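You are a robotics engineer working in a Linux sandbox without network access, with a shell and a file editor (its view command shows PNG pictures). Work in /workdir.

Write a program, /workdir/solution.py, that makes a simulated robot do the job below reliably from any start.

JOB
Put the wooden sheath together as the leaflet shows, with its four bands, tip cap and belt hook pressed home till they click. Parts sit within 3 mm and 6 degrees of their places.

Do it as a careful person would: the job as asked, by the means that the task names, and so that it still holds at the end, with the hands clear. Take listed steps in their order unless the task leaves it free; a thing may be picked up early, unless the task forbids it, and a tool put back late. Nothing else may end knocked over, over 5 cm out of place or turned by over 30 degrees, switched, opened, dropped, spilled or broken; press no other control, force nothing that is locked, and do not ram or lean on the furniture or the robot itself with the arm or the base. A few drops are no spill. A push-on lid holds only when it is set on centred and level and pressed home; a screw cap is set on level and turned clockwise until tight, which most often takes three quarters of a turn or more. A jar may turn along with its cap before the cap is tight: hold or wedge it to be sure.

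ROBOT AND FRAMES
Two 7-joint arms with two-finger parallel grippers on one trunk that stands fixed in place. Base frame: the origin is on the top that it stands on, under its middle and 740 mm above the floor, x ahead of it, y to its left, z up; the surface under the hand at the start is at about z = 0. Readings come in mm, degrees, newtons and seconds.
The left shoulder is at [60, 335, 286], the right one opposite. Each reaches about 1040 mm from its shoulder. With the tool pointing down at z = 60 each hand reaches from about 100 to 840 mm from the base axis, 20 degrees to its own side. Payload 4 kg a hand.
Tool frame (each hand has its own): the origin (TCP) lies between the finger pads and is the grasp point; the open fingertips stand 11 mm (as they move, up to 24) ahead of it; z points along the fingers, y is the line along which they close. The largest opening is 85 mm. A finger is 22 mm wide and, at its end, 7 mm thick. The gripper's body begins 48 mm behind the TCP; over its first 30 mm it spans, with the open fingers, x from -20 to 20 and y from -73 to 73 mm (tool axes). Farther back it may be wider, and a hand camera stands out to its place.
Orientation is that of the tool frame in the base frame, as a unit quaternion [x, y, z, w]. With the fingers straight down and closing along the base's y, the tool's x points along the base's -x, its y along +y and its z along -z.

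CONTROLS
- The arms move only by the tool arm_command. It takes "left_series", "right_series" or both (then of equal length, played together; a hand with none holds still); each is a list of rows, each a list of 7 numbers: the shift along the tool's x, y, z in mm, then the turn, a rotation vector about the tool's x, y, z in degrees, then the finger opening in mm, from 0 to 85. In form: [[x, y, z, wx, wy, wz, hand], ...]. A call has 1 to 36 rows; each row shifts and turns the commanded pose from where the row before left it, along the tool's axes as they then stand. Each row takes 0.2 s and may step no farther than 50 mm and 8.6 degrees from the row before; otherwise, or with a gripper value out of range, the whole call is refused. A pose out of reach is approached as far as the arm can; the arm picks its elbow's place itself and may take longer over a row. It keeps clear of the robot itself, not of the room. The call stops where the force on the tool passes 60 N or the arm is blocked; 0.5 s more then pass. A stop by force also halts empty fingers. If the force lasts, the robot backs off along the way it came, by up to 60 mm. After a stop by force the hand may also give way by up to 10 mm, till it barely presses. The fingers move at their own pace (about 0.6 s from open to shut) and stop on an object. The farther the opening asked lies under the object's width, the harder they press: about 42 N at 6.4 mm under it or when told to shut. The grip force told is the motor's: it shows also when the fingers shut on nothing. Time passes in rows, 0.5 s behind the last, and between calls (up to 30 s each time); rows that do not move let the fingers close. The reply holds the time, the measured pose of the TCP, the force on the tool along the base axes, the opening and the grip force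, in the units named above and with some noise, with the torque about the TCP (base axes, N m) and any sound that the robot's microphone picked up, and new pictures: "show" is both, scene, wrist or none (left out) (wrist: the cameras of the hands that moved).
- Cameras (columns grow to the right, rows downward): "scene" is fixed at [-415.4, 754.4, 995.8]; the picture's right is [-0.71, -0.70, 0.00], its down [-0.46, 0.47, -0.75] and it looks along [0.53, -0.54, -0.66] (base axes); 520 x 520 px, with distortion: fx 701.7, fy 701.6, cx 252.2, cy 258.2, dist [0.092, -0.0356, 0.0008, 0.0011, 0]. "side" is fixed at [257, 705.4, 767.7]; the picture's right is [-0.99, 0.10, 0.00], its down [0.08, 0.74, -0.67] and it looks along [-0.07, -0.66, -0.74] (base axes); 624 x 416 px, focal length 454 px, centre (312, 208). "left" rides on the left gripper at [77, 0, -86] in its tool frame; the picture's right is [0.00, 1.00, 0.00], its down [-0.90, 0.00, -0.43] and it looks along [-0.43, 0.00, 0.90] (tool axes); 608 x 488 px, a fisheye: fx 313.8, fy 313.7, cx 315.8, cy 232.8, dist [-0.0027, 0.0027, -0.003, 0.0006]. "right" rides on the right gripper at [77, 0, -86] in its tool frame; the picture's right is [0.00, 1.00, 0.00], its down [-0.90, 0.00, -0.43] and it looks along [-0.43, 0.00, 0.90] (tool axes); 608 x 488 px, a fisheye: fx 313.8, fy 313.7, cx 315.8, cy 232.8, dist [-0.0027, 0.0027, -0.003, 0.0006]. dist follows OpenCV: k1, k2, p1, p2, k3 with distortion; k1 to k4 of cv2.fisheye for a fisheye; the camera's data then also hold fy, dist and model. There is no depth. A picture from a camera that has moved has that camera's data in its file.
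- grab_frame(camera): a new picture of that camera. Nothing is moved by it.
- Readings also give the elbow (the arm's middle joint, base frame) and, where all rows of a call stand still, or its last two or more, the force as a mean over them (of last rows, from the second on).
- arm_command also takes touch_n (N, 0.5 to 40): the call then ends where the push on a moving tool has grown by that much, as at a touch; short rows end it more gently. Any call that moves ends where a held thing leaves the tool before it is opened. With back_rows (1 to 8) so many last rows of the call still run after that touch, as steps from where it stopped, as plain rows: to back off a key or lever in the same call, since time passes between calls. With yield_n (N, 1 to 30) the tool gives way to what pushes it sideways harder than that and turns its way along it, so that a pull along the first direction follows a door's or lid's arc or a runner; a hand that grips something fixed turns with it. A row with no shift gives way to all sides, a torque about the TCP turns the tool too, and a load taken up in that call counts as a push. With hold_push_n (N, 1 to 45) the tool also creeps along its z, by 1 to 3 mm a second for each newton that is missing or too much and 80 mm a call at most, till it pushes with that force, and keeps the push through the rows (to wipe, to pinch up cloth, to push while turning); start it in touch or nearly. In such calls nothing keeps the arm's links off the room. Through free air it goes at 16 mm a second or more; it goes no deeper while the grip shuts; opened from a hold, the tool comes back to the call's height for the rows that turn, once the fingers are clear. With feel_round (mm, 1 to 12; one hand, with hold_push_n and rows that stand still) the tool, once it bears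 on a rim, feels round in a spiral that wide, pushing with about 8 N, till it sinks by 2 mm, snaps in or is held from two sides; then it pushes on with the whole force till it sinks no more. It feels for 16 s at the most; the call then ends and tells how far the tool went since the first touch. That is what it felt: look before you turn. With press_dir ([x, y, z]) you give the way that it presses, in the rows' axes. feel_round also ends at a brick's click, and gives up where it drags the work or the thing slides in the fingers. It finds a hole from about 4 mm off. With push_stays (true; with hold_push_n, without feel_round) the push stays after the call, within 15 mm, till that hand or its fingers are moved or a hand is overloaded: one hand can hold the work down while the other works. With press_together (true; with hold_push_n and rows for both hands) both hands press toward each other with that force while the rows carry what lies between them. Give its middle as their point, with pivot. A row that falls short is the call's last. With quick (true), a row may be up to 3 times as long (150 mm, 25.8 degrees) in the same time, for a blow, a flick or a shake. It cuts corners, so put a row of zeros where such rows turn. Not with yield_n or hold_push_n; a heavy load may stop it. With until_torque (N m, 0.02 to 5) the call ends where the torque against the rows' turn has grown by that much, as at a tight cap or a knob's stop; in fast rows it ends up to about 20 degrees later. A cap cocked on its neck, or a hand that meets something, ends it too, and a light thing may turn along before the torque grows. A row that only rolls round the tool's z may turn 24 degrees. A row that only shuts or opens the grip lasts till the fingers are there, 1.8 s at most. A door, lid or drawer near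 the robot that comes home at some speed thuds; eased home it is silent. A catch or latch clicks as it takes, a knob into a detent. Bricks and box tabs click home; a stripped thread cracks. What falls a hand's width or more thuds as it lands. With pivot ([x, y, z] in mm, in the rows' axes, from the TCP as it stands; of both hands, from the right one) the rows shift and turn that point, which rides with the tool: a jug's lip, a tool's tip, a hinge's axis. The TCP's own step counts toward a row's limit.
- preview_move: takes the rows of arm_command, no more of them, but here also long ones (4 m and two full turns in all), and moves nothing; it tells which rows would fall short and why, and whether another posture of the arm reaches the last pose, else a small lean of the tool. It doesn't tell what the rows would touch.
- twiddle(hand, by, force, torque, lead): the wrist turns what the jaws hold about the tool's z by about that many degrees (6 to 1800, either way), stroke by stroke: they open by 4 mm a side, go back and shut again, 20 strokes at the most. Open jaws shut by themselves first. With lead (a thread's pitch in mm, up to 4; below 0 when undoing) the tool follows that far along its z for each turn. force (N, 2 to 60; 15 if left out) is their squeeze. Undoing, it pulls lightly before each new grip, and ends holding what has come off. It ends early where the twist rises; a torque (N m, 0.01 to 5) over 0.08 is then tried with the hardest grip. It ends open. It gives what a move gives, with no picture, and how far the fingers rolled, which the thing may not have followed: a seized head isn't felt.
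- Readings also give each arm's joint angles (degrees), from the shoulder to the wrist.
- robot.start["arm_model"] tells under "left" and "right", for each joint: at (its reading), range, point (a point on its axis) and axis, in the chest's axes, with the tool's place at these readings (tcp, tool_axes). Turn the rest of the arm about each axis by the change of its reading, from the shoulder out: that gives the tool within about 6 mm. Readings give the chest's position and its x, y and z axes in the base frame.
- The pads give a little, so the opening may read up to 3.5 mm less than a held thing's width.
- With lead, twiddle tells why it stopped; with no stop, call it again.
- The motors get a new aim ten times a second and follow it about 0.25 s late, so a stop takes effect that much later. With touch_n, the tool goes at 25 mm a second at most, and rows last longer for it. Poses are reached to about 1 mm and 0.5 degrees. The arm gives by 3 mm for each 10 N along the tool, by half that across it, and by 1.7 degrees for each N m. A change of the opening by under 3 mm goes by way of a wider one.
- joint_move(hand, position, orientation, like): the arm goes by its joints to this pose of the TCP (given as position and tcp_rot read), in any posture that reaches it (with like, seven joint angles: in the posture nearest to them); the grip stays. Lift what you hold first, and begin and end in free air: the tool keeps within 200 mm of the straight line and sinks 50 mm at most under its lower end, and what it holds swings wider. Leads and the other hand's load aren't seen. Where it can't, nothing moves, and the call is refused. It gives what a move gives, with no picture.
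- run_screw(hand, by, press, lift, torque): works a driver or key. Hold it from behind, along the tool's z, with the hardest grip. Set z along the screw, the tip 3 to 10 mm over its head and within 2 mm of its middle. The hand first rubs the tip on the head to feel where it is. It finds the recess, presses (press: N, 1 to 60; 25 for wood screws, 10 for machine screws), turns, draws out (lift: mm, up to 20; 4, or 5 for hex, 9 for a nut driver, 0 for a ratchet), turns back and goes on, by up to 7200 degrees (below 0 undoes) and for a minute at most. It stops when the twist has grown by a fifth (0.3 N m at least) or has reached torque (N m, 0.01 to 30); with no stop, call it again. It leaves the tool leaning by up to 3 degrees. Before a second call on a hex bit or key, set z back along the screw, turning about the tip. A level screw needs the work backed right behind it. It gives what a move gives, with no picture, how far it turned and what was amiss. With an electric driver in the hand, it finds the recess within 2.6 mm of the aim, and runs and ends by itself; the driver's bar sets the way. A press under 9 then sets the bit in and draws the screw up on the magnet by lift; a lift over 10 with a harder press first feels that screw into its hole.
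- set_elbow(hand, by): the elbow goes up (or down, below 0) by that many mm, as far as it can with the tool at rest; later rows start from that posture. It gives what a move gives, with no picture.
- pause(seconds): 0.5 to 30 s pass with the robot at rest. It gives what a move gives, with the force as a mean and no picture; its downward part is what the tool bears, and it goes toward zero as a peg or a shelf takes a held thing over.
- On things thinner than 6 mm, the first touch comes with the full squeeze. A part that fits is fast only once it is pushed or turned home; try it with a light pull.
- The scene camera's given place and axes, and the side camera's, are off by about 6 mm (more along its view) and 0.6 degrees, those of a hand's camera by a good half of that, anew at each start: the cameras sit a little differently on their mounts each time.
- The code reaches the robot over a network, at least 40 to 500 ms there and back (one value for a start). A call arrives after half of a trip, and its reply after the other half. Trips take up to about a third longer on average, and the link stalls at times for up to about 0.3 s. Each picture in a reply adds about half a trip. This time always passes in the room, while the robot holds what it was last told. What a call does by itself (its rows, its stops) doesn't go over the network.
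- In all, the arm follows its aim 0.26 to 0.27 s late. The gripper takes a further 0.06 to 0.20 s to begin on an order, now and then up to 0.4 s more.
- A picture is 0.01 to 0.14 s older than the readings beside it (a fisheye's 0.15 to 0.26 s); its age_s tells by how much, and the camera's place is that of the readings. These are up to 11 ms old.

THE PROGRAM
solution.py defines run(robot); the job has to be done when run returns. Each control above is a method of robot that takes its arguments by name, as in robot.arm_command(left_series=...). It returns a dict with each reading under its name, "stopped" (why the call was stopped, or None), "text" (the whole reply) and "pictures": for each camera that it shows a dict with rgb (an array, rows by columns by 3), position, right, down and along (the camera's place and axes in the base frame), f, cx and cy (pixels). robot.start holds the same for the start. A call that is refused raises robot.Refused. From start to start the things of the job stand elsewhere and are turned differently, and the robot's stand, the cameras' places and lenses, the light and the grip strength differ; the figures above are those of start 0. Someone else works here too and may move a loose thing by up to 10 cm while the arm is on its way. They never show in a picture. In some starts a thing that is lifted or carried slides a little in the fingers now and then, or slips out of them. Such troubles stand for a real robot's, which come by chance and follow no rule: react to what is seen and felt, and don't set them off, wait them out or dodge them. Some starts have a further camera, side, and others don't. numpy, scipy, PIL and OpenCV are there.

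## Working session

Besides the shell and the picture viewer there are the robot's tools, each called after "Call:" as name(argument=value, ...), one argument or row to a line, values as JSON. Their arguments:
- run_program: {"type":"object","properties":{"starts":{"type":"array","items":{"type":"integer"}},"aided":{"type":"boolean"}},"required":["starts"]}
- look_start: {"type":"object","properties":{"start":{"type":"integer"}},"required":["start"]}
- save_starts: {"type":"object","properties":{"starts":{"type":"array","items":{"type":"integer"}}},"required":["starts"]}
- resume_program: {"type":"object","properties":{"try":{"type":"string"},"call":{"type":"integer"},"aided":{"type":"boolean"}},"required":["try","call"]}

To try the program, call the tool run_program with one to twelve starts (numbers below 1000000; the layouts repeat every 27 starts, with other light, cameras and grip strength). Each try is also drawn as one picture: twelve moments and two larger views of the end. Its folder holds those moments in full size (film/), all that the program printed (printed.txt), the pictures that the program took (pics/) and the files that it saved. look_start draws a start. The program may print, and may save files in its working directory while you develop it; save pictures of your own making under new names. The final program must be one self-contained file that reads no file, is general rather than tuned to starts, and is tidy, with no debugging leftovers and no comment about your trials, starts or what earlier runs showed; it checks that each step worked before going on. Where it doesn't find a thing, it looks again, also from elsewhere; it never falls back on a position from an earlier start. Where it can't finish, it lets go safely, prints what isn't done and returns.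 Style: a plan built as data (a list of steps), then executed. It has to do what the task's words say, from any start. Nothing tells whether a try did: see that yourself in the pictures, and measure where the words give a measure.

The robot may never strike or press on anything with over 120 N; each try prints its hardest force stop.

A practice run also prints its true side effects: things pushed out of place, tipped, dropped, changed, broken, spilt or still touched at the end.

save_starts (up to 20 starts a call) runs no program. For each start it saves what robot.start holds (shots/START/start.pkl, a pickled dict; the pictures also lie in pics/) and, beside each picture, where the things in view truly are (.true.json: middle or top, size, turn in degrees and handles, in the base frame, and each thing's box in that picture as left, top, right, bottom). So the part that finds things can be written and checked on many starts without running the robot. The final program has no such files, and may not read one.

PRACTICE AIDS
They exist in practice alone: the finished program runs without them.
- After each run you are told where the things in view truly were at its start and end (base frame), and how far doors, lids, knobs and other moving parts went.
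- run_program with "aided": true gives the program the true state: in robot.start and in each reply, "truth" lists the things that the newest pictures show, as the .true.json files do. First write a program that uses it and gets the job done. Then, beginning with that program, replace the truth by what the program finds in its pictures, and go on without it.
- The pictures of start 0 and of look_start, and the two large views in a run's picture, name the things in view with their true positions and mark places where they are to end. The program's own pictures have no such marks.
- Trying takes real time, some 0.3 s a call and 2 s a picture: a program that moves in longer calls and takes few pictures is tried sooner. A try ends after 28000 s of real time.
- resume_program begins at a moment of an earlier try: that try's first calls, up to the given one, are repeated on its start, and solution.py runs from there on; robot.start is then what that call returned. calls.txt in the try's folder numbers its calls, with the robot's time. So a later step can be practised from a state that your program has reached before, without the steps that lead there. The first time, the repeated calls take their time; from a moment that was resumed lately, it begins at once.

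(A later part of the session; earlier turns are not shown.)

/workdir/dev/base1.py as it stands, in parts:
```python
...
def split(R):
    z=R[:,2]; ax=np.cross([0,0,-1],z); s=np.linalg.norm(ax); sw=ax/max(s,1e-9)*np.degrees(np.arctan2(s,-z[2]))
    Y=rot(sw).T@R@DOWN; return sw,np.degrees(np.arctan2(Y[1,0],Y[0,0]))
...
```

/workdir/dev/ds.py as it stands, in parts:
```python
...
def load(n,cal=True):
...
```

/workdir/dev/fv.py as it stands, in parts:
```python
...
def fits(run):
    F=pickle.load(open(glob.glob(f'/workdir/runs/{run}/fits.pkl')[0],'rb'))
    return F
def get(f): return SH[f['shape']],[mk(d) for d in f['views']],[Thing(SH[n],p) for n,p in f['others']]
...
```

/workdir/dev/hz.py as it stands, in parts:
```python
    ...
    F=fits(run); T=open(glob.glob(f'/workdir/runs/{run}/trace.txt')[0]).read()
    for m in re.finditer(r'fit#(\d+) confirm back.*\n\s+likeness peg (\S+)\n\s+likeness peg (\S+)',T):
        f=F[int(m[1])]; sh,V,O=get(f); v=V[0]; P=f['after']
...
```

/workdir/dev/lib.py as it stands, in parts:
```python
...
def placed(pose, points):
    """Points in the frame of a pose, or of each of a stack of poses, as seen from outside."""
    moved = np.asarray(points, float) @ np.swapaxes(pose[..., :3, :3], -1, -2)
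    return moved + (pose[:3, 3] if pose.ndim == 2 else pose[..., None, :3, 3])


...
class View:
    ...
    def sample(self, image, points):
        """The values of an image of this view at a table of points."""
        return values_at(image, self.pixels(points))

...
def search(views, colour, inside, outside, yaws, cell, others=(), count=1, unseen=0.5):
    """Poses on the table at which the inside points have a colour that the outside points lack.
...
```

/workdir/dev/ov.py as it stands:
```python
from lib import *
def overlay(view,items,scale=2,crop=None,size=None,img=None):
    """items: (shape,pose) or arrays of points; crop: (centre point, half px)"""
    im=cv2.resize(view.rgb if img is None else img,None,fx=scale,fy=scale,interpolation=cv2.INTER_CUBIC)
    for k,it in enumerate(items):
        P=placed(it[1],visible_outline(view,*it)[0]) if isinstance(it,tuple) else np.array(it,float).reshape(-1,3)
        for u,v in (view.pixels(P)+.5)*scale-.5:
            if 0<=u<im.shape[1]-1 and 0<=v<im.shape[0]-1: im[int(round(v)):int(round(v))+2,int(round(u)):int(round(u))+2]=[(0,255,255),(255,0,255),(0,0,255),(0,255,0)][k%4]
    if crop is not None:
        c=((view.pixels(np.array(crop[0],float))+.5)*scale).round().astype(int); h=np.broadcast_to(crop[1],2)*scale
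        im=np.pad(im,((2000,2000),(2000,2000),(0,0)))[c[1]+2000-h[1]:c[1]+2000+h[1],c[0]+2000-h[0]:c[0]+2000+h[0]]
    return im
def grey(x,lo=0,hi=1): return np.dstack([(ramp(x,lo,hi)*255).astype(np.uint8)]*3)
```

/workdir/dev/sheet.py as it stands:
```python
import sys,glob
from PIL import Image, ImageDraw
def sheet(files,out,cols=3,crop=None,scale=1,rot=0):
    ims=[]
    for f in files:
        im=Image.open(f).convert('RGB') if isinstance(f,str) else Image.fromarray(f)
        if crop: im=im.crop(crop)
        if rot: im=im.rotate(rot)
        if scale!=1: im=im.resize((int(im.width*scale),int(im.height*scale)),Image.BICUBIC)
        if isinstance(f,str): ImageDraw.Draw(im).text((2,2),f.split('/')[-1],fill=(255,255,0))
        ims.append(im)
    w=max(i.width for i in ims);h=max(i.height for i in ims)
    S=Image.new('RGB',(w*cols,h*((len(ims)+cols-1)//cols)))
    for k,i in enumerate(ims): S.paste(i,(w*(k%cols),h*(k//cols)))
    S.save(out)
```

```bash
cd /workdir && cat dev/fv.py; awk '/== press band 1/{p=1} /== slide band 2/{p=0} p' runs/033_start15/trace.txt | head -70 | cut -c1-170
```

```text
import sys,pickle,glob; sys.path.insert(0,'/workdir/dev')
from lib import *
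from ov import *
from sheet import sheet
np.set_printoptions(suppress=True,linewidth=170,precision=2)
SH={s.name:s for s in (BACK,FRONT,SHEATH,PEG,CAP,HOOK,PLATE,LEAFLET,*BANDS)}
class H: pass
def mk(d):
    v=View.__new__(View); v.rgb=cv2.imdecode(d['rgb'],1); v.images={}
    for k in('focal','centre','fisheye','bends','tool','opening'): setattr(v,k,d[k])
    v.hand=H(); v.hand.mount=inverse(d['tool'])@d['pose']; return v
def fits(run):
    F=pickle.load(open(glob.glob(f'/workdir/runs/{run}/fits.pkl')[0],'rb'))
    return F
def get(f): return SH[f['shape']],[mk(d) for d in f['views']],[Thing(SH[n],p) for n,p in f['others']]
if __name__=='__main__':
    F=fits(sys.argv[1]); ims=[]; half=int(sys.argv[2])
    for k in sys.argv[3:]:
        f=F[int(k)]; sh,V,O=get(f)
        for v in V:
            P=placed(f['after'],visible_outline(v,sh,f['after'],O)[0])
            ims.append(overlay(v,[P],1) if not half else overlay(v,[P],max(1,round(200/half)),(placed(f['after'],sh.middle),half)))
    sheet(ims,'/workdir/pics/a.png',min(len(ims),3 if not half else 4))
== press band 1 home @378 t=684 cpu=46
    fit#32 confirm sheath support 0.92 d [ 0.1  0.1 -0.0] [-0.0 -0.0 -0.1] at [381.1 -20.5  16.5] -89.93 T [381 -19  22] -90 0
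    seats [95.0]
  take @385 sheath left lean 25 w58 open 74 cost 0.3 at [373.7  99.6  25.3] yaw -90
    fit#33 confirm sheath support 0.49 d [ 0.2 -0.3  0.0] [-0.0 -0.0  0.1] at [380.8 -20.7  16.5] -89.87 T [381 -19  22] -90 0
      390 l [373.5  99.2  39.0] F [ 0.2 -0.6 -0.5] T [ 2 -3 -2] w 73.7 touch 
      settle x2 [ 0.2 -0.1 -0.0] [-0.1  0.1  0.2]
      393 l [373.4  99.3  27.0] F [ 0.5 -0.4  0.6] T [1 0 4] w 73.7 touch 
      settle x1 [-0.2 -0.1  0.4] [ 0.2 -0.4  0.2]
      399 r [374.7 -42.3  40.5] F [ 0.2 -0.2 -0.1] T [0 1 0] w 74.7 touch 
      settle x1 [0.6 0.6 0.5] [ 0.1 -0.1 -0.0]
      401 r [374.1 -40.3  26.4] F [ 0.7  0.3 -0.6] T [ 0 -2  2] w 74.7 touch 
      settle x1 [ 0.4  0.5 -0.5] [ 0.1 -0.1 -0.0]
  push_home @404 
  slide_along @404 [172.8  -0.2  14.3] -> 81.5 14.2
      405 r [372.6  52.1  25.0] F [-0.5 -0.7 -4.0] T [-4  0  3] w 58.1 touch 
  shove @405 6 from [81.6 -0.5 13.8]
      406 r [372.8  52.0  25.0] F [-0.4 -0.2 -4.1] T [-3 -5  5] w 58.1  
      407 r [373.1  51.4  24.0] F [-1.5  1.2 -0.2] T [ 0 -9  0] w 57.8  
      408 r [373.1  51.3  24.0] F [-0.7  0.5 -0.0] T [ 3 -5 -3] w 57.8  
      409 r [372.7  59.1  24.0] F [-0.2 -1.0  0.4] T [ 3  1 -2] w 57.8 touch ['row 15 (right hand): force']
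  shove @409 9 from [75.8 -0.8 13.5]
      410 r [372.7  59.1  24.0] F [-0.5 -0.2  0.3] T [4 2 3] w 57.8  
      411 r [372.5  61.8  24.0] F [ 0.1 -0.8 -0.3] T [ 0 -4 -9] w 57.8 touch ['row 11 (right hand): force']
  DIAG [75.8 -0.7 13.4  0.0 -0.7 -0.2] holder T [ 4.0 -4.0  5.0] F [-2.0  1.1  0.4]
    fit#34 _snap_views sheath support 0.29 d [-0.0  0.0 -0.0] [ 0.0 -0.1  0.1] at [380.1 -15.9  16.5] -89.76 T [381 -15  21] -90 0
    fit#35 _snap_views band 1 support 0.19 d [ 0.3 -0.0  0.0] [ 0.0  0.1 -0.0] at [371.6  72.1  16.2] -89.91 T [373  68  16] -124 90
  shove @413 -3 from [75.8 -0.7 13.4]
      414 r [372.9  61.9  24.0] F [1.0 0.4 0.2] T [ 2  3 -6] w 57.8  
      415 r [372.1  60.9  23.8] F [ 1.7  0.1 -0.2] T [ 4 -3 -2] w 57.8 touch ['row 5 (right hand): force']
  shove @415 -9 from [75.9 -1.1 13.3]
      416 r [372.1  60.9  23.8] F [0.1 0.1 0.4] T [  0 -11   3] w 57.8  
      417 r [372.4  48.1  24.0] F [-0.1  1.3  0.6] T [ 2 -2  2] w 57.8 touch 
      418 r [372.4  48.0  24.0] F [0.7 1.6 0.1] T [ 5 -1  1] w 57.8  
      419 r [372.4  47.9  24.0] F [0.2 0.9 0.0] T [ 4 -3  2] w 57.8  
      420 r [372.4  47.9  24.0] F [ 0.2  1.0 -0.3] T [ 2 -3 -2] w 57.8  
  shove @420 9 from [88.9 -0.9 13.6]
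      421 r [372.3  47.8  24.0] F [ 0.3  0.6 -0.0] T [ 1 -3 -1] w 57.8  
      422 r [372.6  64.3  23.9] F [-0.5 -1.6  0.3] T [ 0 -4  0] w 57.8 touch ['row 28 (right hand): force']
  DIAG [75.8 -0.8 13.7  0.1 -0.7 -0.2] holder T [ 5.0 -3.0  1.0] F [-0.3  1.4 -0.3]
      423 r [372.7  64.2  23.9] F [ 0.2 -0.6  0.3] T [-1  7  0] w 57.8  
      424 r [372.8  64.2  23.9] F [-0.1 -0.3  0.1] T [ 0  4 -2] w 57.8  
      425 r [372.8  64.2  23.9] F [-0.0 -0.2  0.1] T [-1 -8 -4] w 57.8  
      426 r [372.7  64.3  24.0] F [ 0.1 -0.0  0.0] T [ -3 -11  -2] w 57.8  
      427 r [372.7  64.3  24.0] F [ 0.1 -0.1 -0.1] T [-3  6 -1] w 57.8  
      428 r [372.7  64.3  24.0] F [ 0.1 -0.1 -0.2] T [-3  4  0] w 57.8  
      429 r [372.7  64.3  24.0] F [-0.1 -0.5 -0.2] T [-2 -3 -1] w 57.8  
  shove @429 13 from [75.8 -0.8 13.7]
      430 r [372.7  64.3  24.0] F [-0.3 -0.3 -0.6] T [-1 -6  4] w 57.8  
      431 r [373.2  71.2  23.9] F [ 0.0 -1.2 -0.8] T [-4 -2 -6] w 57.8 touch ['row 21 (right hand): force']
  DIAG [74.8 -0.9 13.6 -0.2 -1.3 -1.1] holder T [7.0 5.0 2.0] F [-1.0  0.4  1.8]
      432 r [373.0  71.1  24.0] F [ 1.7 -0.1 -1.1] T [ -3  -6 -19] w 57.8  
      433 r [373.1  71.3  23.9] F [ 1.9 -0.3 -1.1] T [-3 -1 14] w 57.8  
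      434 r [373.1  71.2  23.9] F [ 1.1 -0.3 -1.0] T [ 3  2 14] w 57.8  
      435 r [373.4  70.8  23.9] F [ 1.0  1.2 -0.2] T [-3 -7 -4] w 57.8  
      436 r [373.5  70.8  23.9] F [ 0.6  1.6 -0.0] T [-2  5 -8] w 57.8  
      437 r [373.7  71.1  23.9] F [-0.5  0.8  0.0] T [ -1 -25   0] w 57.8  
      438 r [373.6  71.1  23.9] F [-0.7  0.8  0.1] T [  2 -27   3] w 57.8  
      439 r [373.5  71.1  23.9] F [-0.3  0.2  2.7] T [ 2 28 -2] w 57.8  
      440 r [373.6  71.0  23.9] F [0.1 0.2 3.1] T [ 6 30 -5] w 57.8  
      441 r [373.5  71.6  23.9] F [-0.3 -0.8 -2.3] T [-1 -9  4] w 57.8  
  shove @441 18 from [74.8 -0.9 13.7]
      442 r [373.5  71.7  24.0] F [-0.4 -1.8 -3.7] T [-6 -4  6] w 57.8  
      443 r [373.5  71.2  23.8] F [-1.3  0.2  1.4] T [ -2 -15  20] w 57.8  
      444 r [373.1  70.7  23.8] F [1.2 1.1 0.6] T [ -5 -19   4] w 57.8  
      445 r [373.0  71.0  23.8] F [ 0.5  0.3 -0.1] T [ -5 -12   3] w 57.8  
      446 r [374.4  79.7  23.9] F [ 0.6  0.1 -0.9] T [ 1 -8 -5] w 57.8 touch ['row 26 (right hand): force']
  DIAG [73.4 -0.8 14.0 -0.1 -1.7 -2.0] holder T [7.0 6.0 4.0] F [-0.9 -0.3  0.5]
    fit#36 _snap_views sheath support 0.18 d [-0.4  0.0 -0.0] [ 0.0 -0.2  0.1] at [383.6  -0.6  14.2] -88.92 T [384   1  21] -89 0
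    fit#37 _snap_views band 1 support 0.22 d [ 0.2 -0.0  0.0] [ 0.0  0.0 -0.0] at [373.7  90.0  16.1] -90.88 T [375  85  16] 166 90
```

```bash
cd /workdir && for n in 0 15 2 7; do echo "#### $n"; awk '/== slide band 1/{p=1} /== press band 1/{p=0} p' runs/033_start$n/trace.txt | sed "s/\['head pan[^]]*\]//" | tail -12 | cut -c1-170;  grep -m1 -A2 "== press band 1" runs/033_start$n/trace.txt | cut -c1-150; done; cat dev/ov.py dev/sheet.py
```

```text
#### 0
      settle x5 [ 0.6 -0.4  0.0] [-0.0 -0.1 -0.0]
  slide_along @394 [346.9   0.6   9.9] -> 336.5 9.9
      395 r [ 357.0 -125.4   61.4] F [-0.6  0.3  0.2] T [0 2 0] w 57.4 touch 
  slide_along @395 [336.2   0.1   9.3] -> 326.5 14.5
      396 r [ 356.3 -116.1   66.8] F [-0.4  0.4 -1.1] T [-2 -2  2] w 57.4 touch 
  slide_along @396 [326.4  -0.4  13.7] -> 180.0 14.5
      397 r [354.0  30.1  66.8] F [ 0.3 -0.6 -1.1] T [-3 -2  5] w 57.4 touch 
  lay_down @397 
      398 l [355.5 118.0  30.3] F [-0.2 -0.6 -0.2] T [-7  5  2] w 53.4 touch 
      398 r [355.9  32.6  27.0] F [ 0.4 -0.3 -1.8] T [-4 -5  1] w 57.4 touch 
      399 l [355.2 118.0  25.6] F [1.5 0.1 3.0] T [-23  10   2] w 53.4 touch 
      399 r [356.1  32.8  23.4] F [-1.2 -0.3  3.4] T [ -3 -32  -2] w 57.4 touch 
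== press band 1 home @402 t=637 cpu=71
    fit#31 confirm sheath support 0.90 d [-1.4 -0.5 -0.0] [ 0.0 -0.0  0.1] at [362.7  61.8  16.5] -88.96 T [363  63  22] -89 0
    seats [99.0]
#### 15
      settle x6 [-0.2 -0.5  0.3] [-0.2 -0.1  0.1]
  slide_along @370 [347.0  -0.1  10.2] -> 336.5 9.9
      371 r [ 373.9 -201.1   64.5] F [0.2 0.9 0.1] T [-2  1  2] w 57.4 touch 
  slide_along @371 [335.9  -0.3  10.3] -> 326.5 14.5
      372 r [ 375.1 -191.1   68.3] F [0.1 1.3 0.4] T [ 0 -1  3] w 57.4 touch 
  slide_along @372 [325.9   0.8  14.0] -> 180.0 14.5
      373 r [374.8 -44.6  70.4] F [-0.2  0.1 -0.9] T [-1  1  0] w 57.4 touch 
  lay_down @373 
      374 l [373.2  37.5  30.7] F [ 0.3  0.9 -0.4] T [-5  2 -3] w 53.4 touch 
      374 r [374.6 -43.8  32.1] F [-0.1  0.1 -2.0] T [-1 -2  0] w 57.4 touch 
      375 l [373.3  37.8  26.3] F [-0.1 -0.1 -1.6] T [-2  2  2] w 53.4 touch ['row 9 (left hand): force']
      375 r [374.8 -44.4  27.5] F [ 0.4 -0.4  0.4] T [0 0 1] w 57.4 touch ['row 9 (left hand): force']
== press band 1 home @378 t=684 cpu=46
    fit#32 confirm sheath support 0.92 d [ 0.1  0.1 -0.0] [-0.0 -0.0 -0.1] at [381.1 -20.5  16.5] -89.93 T [381 -19  22] -90 0
    seats [95.0]
#### 2
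      settle x2 [-0.1 -0.1 -0.5] [ 0.1 -0.2  0.2]
  slide_along @322 [346.7  -0.0   9.5] -> 336.5 9.9
      323 r [ 350.1 -106.1   63.2] F [0.0 0.7 0.0] T [ 2  1 -1] w 57.3 touch 
  slide_along @323 [337.4  -0.2   9.7] -> 326.5 14.5
      324 r [349.8 -94.6  67.9] F [ 0.5  1.0 -0.3] T [-1 -1  1] w 57.3 touch 
  slide_along @324 [325.7  -1.1  13.8] -> 180.0 14.5
      325 r [351.6  47.9  69.5] F [ 0.3 -1.7 -5.3] T [-14  -3   2] w 57.3 touch 
  lay_down @325 
      326 l [352.5 136.8  29.6] F [ 0.3 -0.6  1.4] T [-16  -1   5] w 53.4 touch 
      326 r [352.5  49.3  28.4] F [-0.6  0.0 -3.5] T [-8  2  0] w 57.3 touch 
      327 l [352.7 137.6  25.2] F [-0.2 -0.3 -2.3] T [ 6 -1  1] w 53.4 touch ['row 8 (left hand): force']
      327 r [351.9  50.3  24.0] F [-0.9 -0.4 -1.5] T [ 1 -2 -1] w 57.3 touch ['row 8 (left hand): force']
== press band 1 home @330 t=527 cpu=48
    fit#28 confirm sheath support 0.91 d [-2.1  0.8  0.0] [-0.0 -0.0  0.7] at [360.3  81.6  16.5] -89.74 T [360  82  22] -90 0
    seats [101.5]
#### 7
      481 l [359.2 231.0  67.6] F [-0.7 -0.7  0.1] T [-2  1  1] w 57.8 touch ']
  slide_along @481 [326.5   0.6  13.9] -> 180.0 14.5
      482 l [333.1  88.6  69.2] F [-0.7  0.7 -0.9] T [-1 -1 -2] w 57.8 touch ']
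  lay_down @482 
      483 l [334.1  86.1  28.6] F [-0.1  0.8 -2.0] T [ 8 -5  1] w 57.8 touch ']
      483 r [318.5   1.0  29.1] F [ 1.0 -0.3  0.5] T [ 7 -4 -6] w 53.2 touch ']
      484 l [334.1  85.5  24.1] F [ 0.2 -0.3  0.4] T [ 2 -2  1] w 57.8 touch ']
      484 r [318.1   1.2  24.7] F [1.2 0.7 2.9] T [-16   2  -2] w 53.2 touch ']
      485 l [334.2  86.0  23.6] F [-0.3 -0.3  0.1] T [-2  0  1] w 69.7  ']
      486 r [317.8   0.4  24.7] F [ 0.0 -0.1 -0.1] T [-3 -2  0] w 65.5  ']
      487 l [334.4  86.5  68.5] F [ 1.0 -0.4  0.0] T [-2 -1 -3] w 69.7  ']
      487 r [318.4   1.9  68.6] F [-0.1  0.3  0.0] T [ 3 -1 -2] w 65.5  ']
== press band 1 home @487 t=781 cpu=66
      489 l [470.5 406.6 324.8] F [-0.7  0.9  0.0] T [-1  1  3] w 69.7  ['head pan, tilt: [-11.4, 65.6]']
      490 l [490.0 419.4 346.1] F [0.2 0.1 0.7] T [-1 -3  1] w 69.7  ['head pan, tilt: [-11.4, 65.6]']
from lib import *
def overlay(view,items,scale=2,crop=None,size=None,img=None):
    """items: (shape,pose) or arrays of points; crop: (centre point, half px)"""
    im=cv2.resize(view.rgb if img is None else img,None,fx=scale,fy=scale,interpolation=cv2.INTER_CUBIC)
    for k,it in enumerate(items):
        P=placed(it[1],visible_outline(view,*it)[0]) if isinstance(it,tuple) else np.array(it,float).reshape(-1,3)
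        for u,v in (view.pixels(P)+.5)*scale-.5:
            if 0<=u<im.shape[1]-1 and 0<=v<im.shape[0]-1: im[int(round(v)):int(round(v))+2,int(round(u)):int(round(u))+2]=[(0,255,255),(255,0,255),(0,0,255),(0,255,0)][k%4]
    if crop is not None:
        c=((view.pixels(np.array(crop[0],float))+.5)*scale).round().astype(int); h=np.broadcast_to(crop[1],2)*scale
        im=np.pad(im,((2000,2000),(2000,2000),(0,0)))[c[1]+2000-h[1]:c[1]+2000+h[1],c[0]+2000-h[0]:c[0]+2000+h[0]]
    return im
def grey(x,lo=0,hi=1): return np.dstack([(ramp(x,lo,hi)*255).astype(np.uint8)]*3)
import sys,glob
from PIL import Image, ImageDraw
def sheet(files,out,cols=3,crop=None,scale=1,rot=0):
    ims=[]
    for f in files:
        im=Image.open(f).convert('RGB') if isinstance(f,str) else Image.fromarray(f)
        if crop: im=im.crop(crop)
        if rot: im=im.rotate(rot)
        if scale!=1: im=im.resize((int(im.width*scale),int(im.height*scale)),Image.BICUBIC)
        if isinstance(f,str): ImageDraw.Draw(im).text((2,2),f.split('/')[-1],fill=(255,255,0))
        ims.append(im)
    w=max(i.width for i in ims);h=max(i.height for i in ims)
    S=Image.new('RGB',(w*cols,h*((len(ims)+cols-1)//cols)))
    for k,i in enumerate(ims): S.paste(i,(w*(k%cols),h*(k//cols)))
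    S.save(out)
```

```bash
cd /workdir && python dev/fv.py 033_start15 0 32 33 34 && echo ok
```

```text
ok
```

View /workdir/pics/a.png

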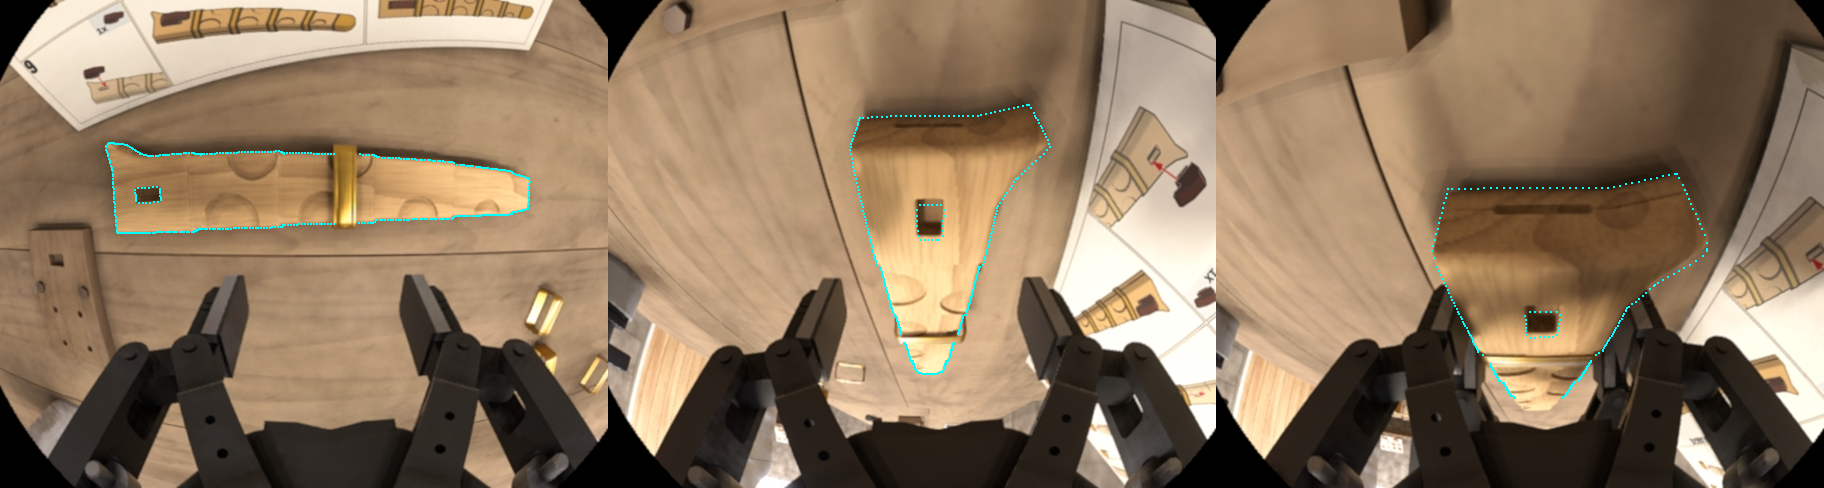

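```bash
cd /workdir && cat > dev/lo.py <<'E'
import sys,re,glob,pickle; sys.path.insert(0,'/workdir/dev')
from fv import *
def looks(pattern):
    for d in sorted(glob.glob('/workdir/runs/'+pattern)):
        try: L=open(d+'/trace.txt').read().split('\n'); F=pickle.load(open(d+'/fits.pkl','rb'))
        except Exception: continue
        for i,l in enumerate(L):
            if l.strip().startswith('seats'):
                j=i-1
                while 'fit#' not in L[j]: j-=1
                k=int(re.search(r'fit#(\d+)',L[j])[1]); f=F[k]; sh,V,O=get(f)
                yield d.split('/')[-1],k,V[0],f['after'],O,l.strip()
def unroll(v,pose):
    xs=np.arange(40,380,.5); ys=np.arange(34,-34,-.5)
    P=np.stack(np.broadcast_arrays(xs[None],ys[:,None],np.interp(xs,(77,325),(29.5,22))[None]),-1)
    return v.sample(v.rgb,placed(pose,P.reshape(-1,3)).reshape(P.shape))
if __name__=='__main__':
    ims=[]
    for n,k,v,pose,O,l in looks(sys.argv[1]):
        im=unroll(v,pose).copy(); cv2.putText(im,f'{n[9:]}#{k} {l[6:]}',(2,12),0,.45,(0,255,255),1); ims.append(im)
        for x in (77.5,142.5,207.5,267.5,315): im[-6:,int((x-40)*2)]=(255,0,0)
    print(len(ims)); sheet(ims[:36],'/workdir/pics/a.png',3)
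E
python dev/lo.py '033_*'
```

```text
32
```

View /workdir/pics/a.png

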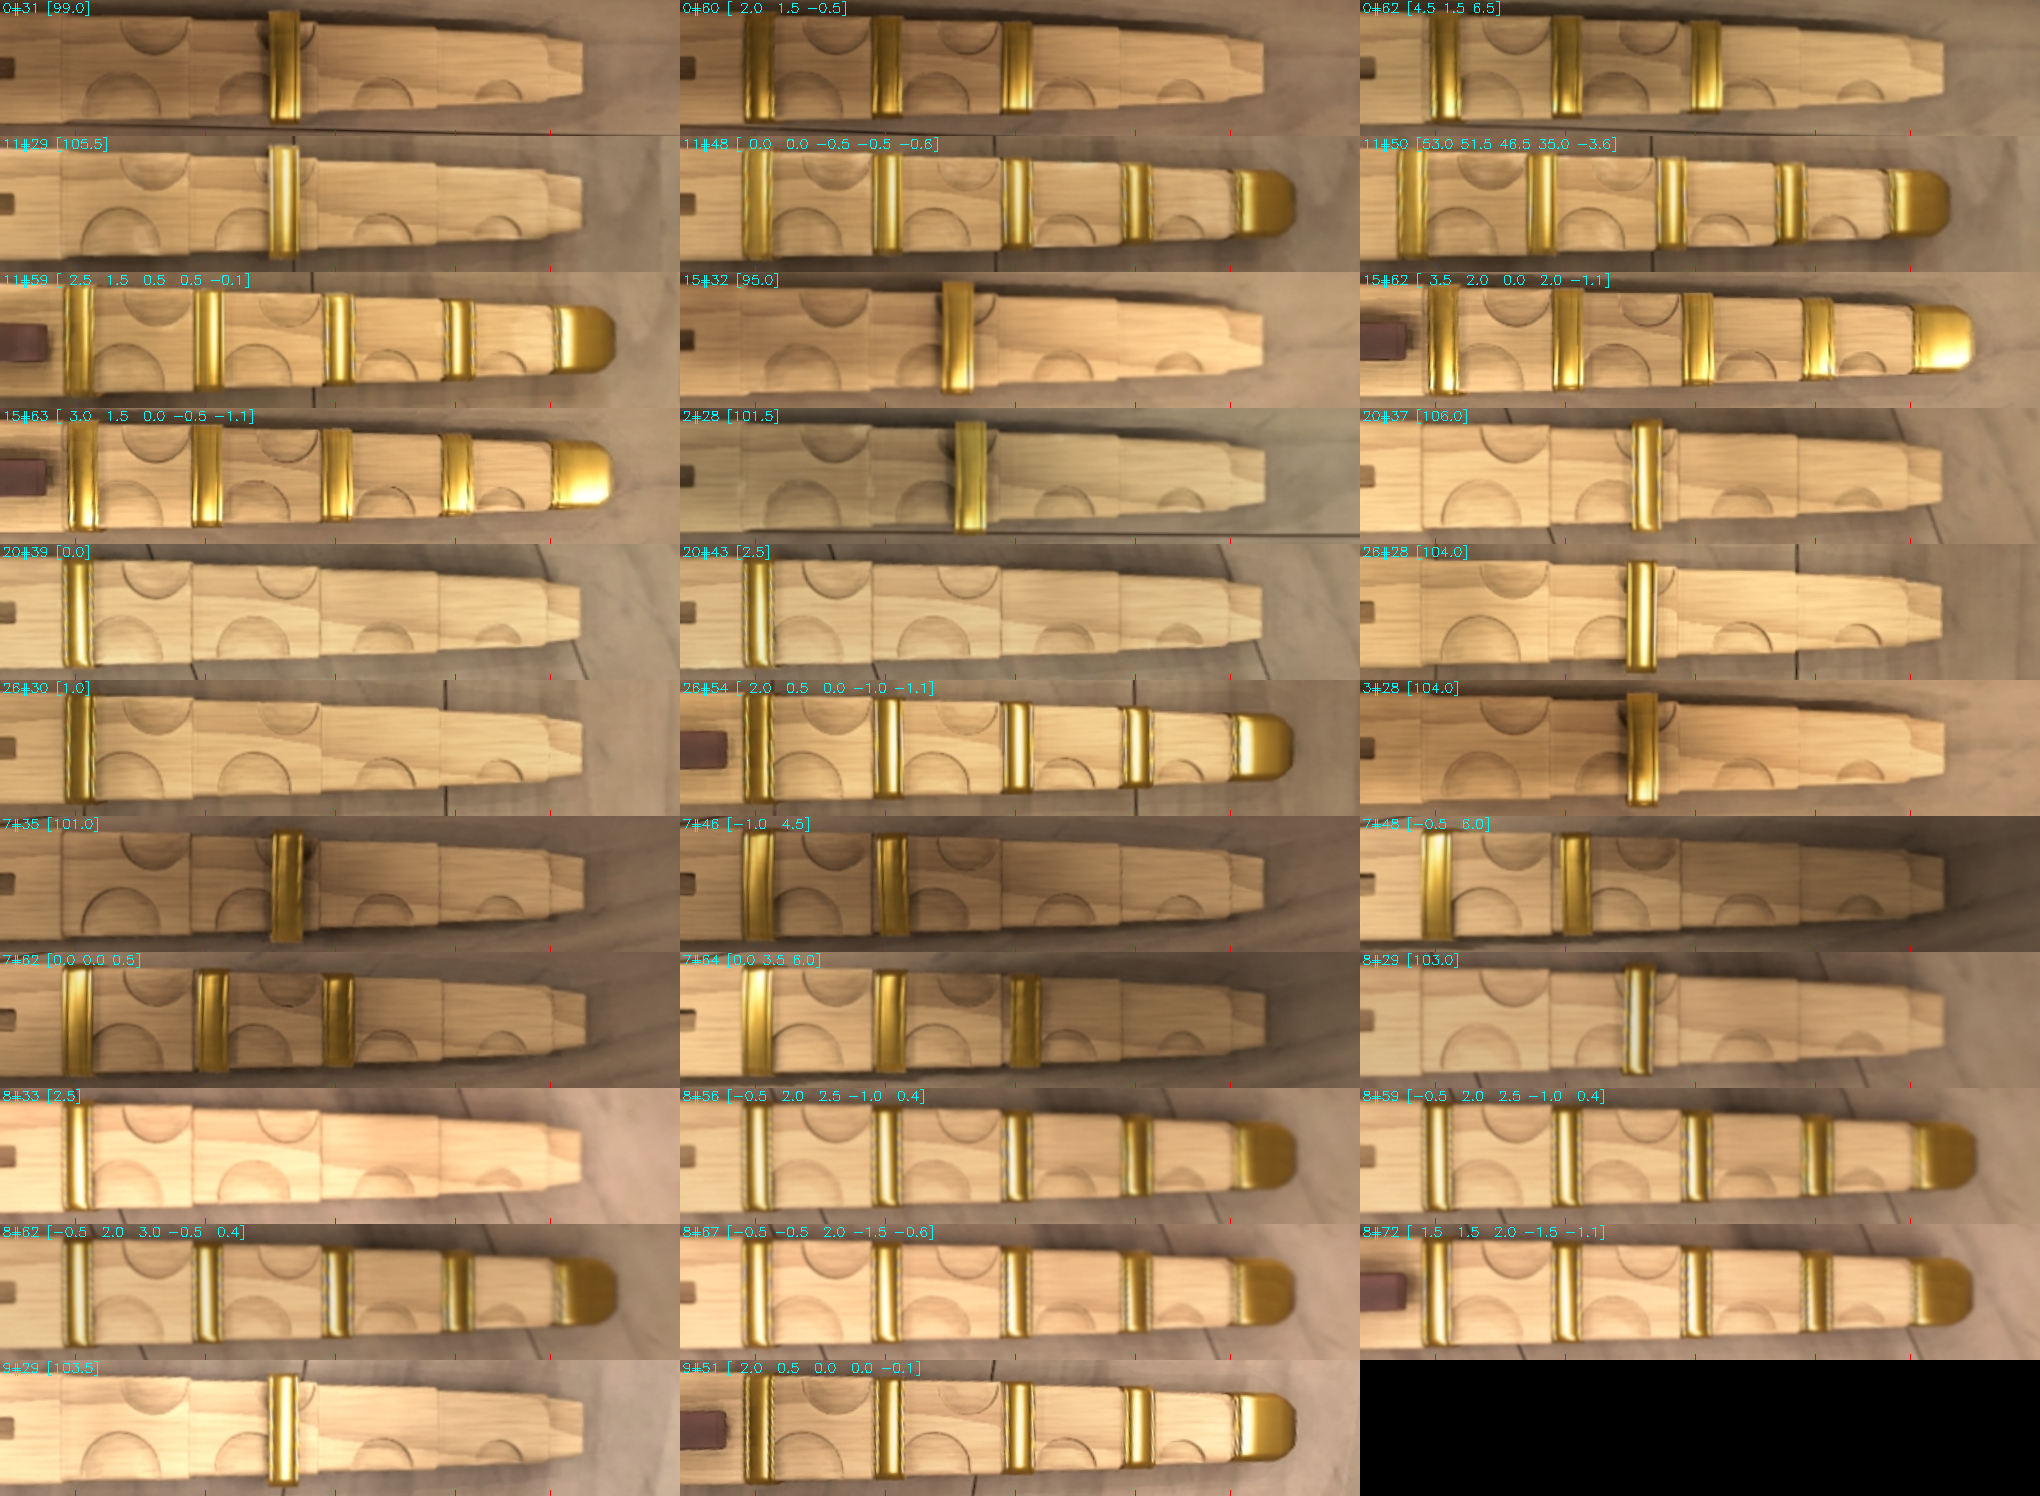

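```bash
cd /workdir && cat > dev/lo2.py <<'E'
from lo import *
ims=[]
xs=np.arange(40,380,.5)
for n,k,v,pose,O,l in looks('033_*'):
    if (n[9:],k) not in [('0',31),('0',62),('15',32),('15',62),('8',29),('8',62),('7',64),('11',59),('26',54),('2',28),('20',37),('9',51)]: continue
    im=np.zeros((330,680,3),np.uint8); im[:136]=unroll(v,pose)
    h=np.interp(xs,(77,325),(29.5,22)); strip=placed(pose,[np.c_[xs,np.full(len(xs),y),h] for y in range(-10,11,2)])
    T=np.array([v.sample(np.ascontiguousarray(t),strip).mean(0) for t in v.tones]); T-=np.median(T[:,40:540],1)[:,None]
    for t,c in zip(T,[(255,80,80),(255,255,0),(120,120,120)]):
        cv2.polylines(im,[np.c_[np.arange(680),270-150*t*(2 if c[1]==80 else 1 if c[1]==255 else .3)].astype(np.int32)],False,c)
    ims.append(im)
sheet(ims,'/workdir/pics/a.png',3)
E
cd dev && python lo2.py
```

```text
(no output)
```

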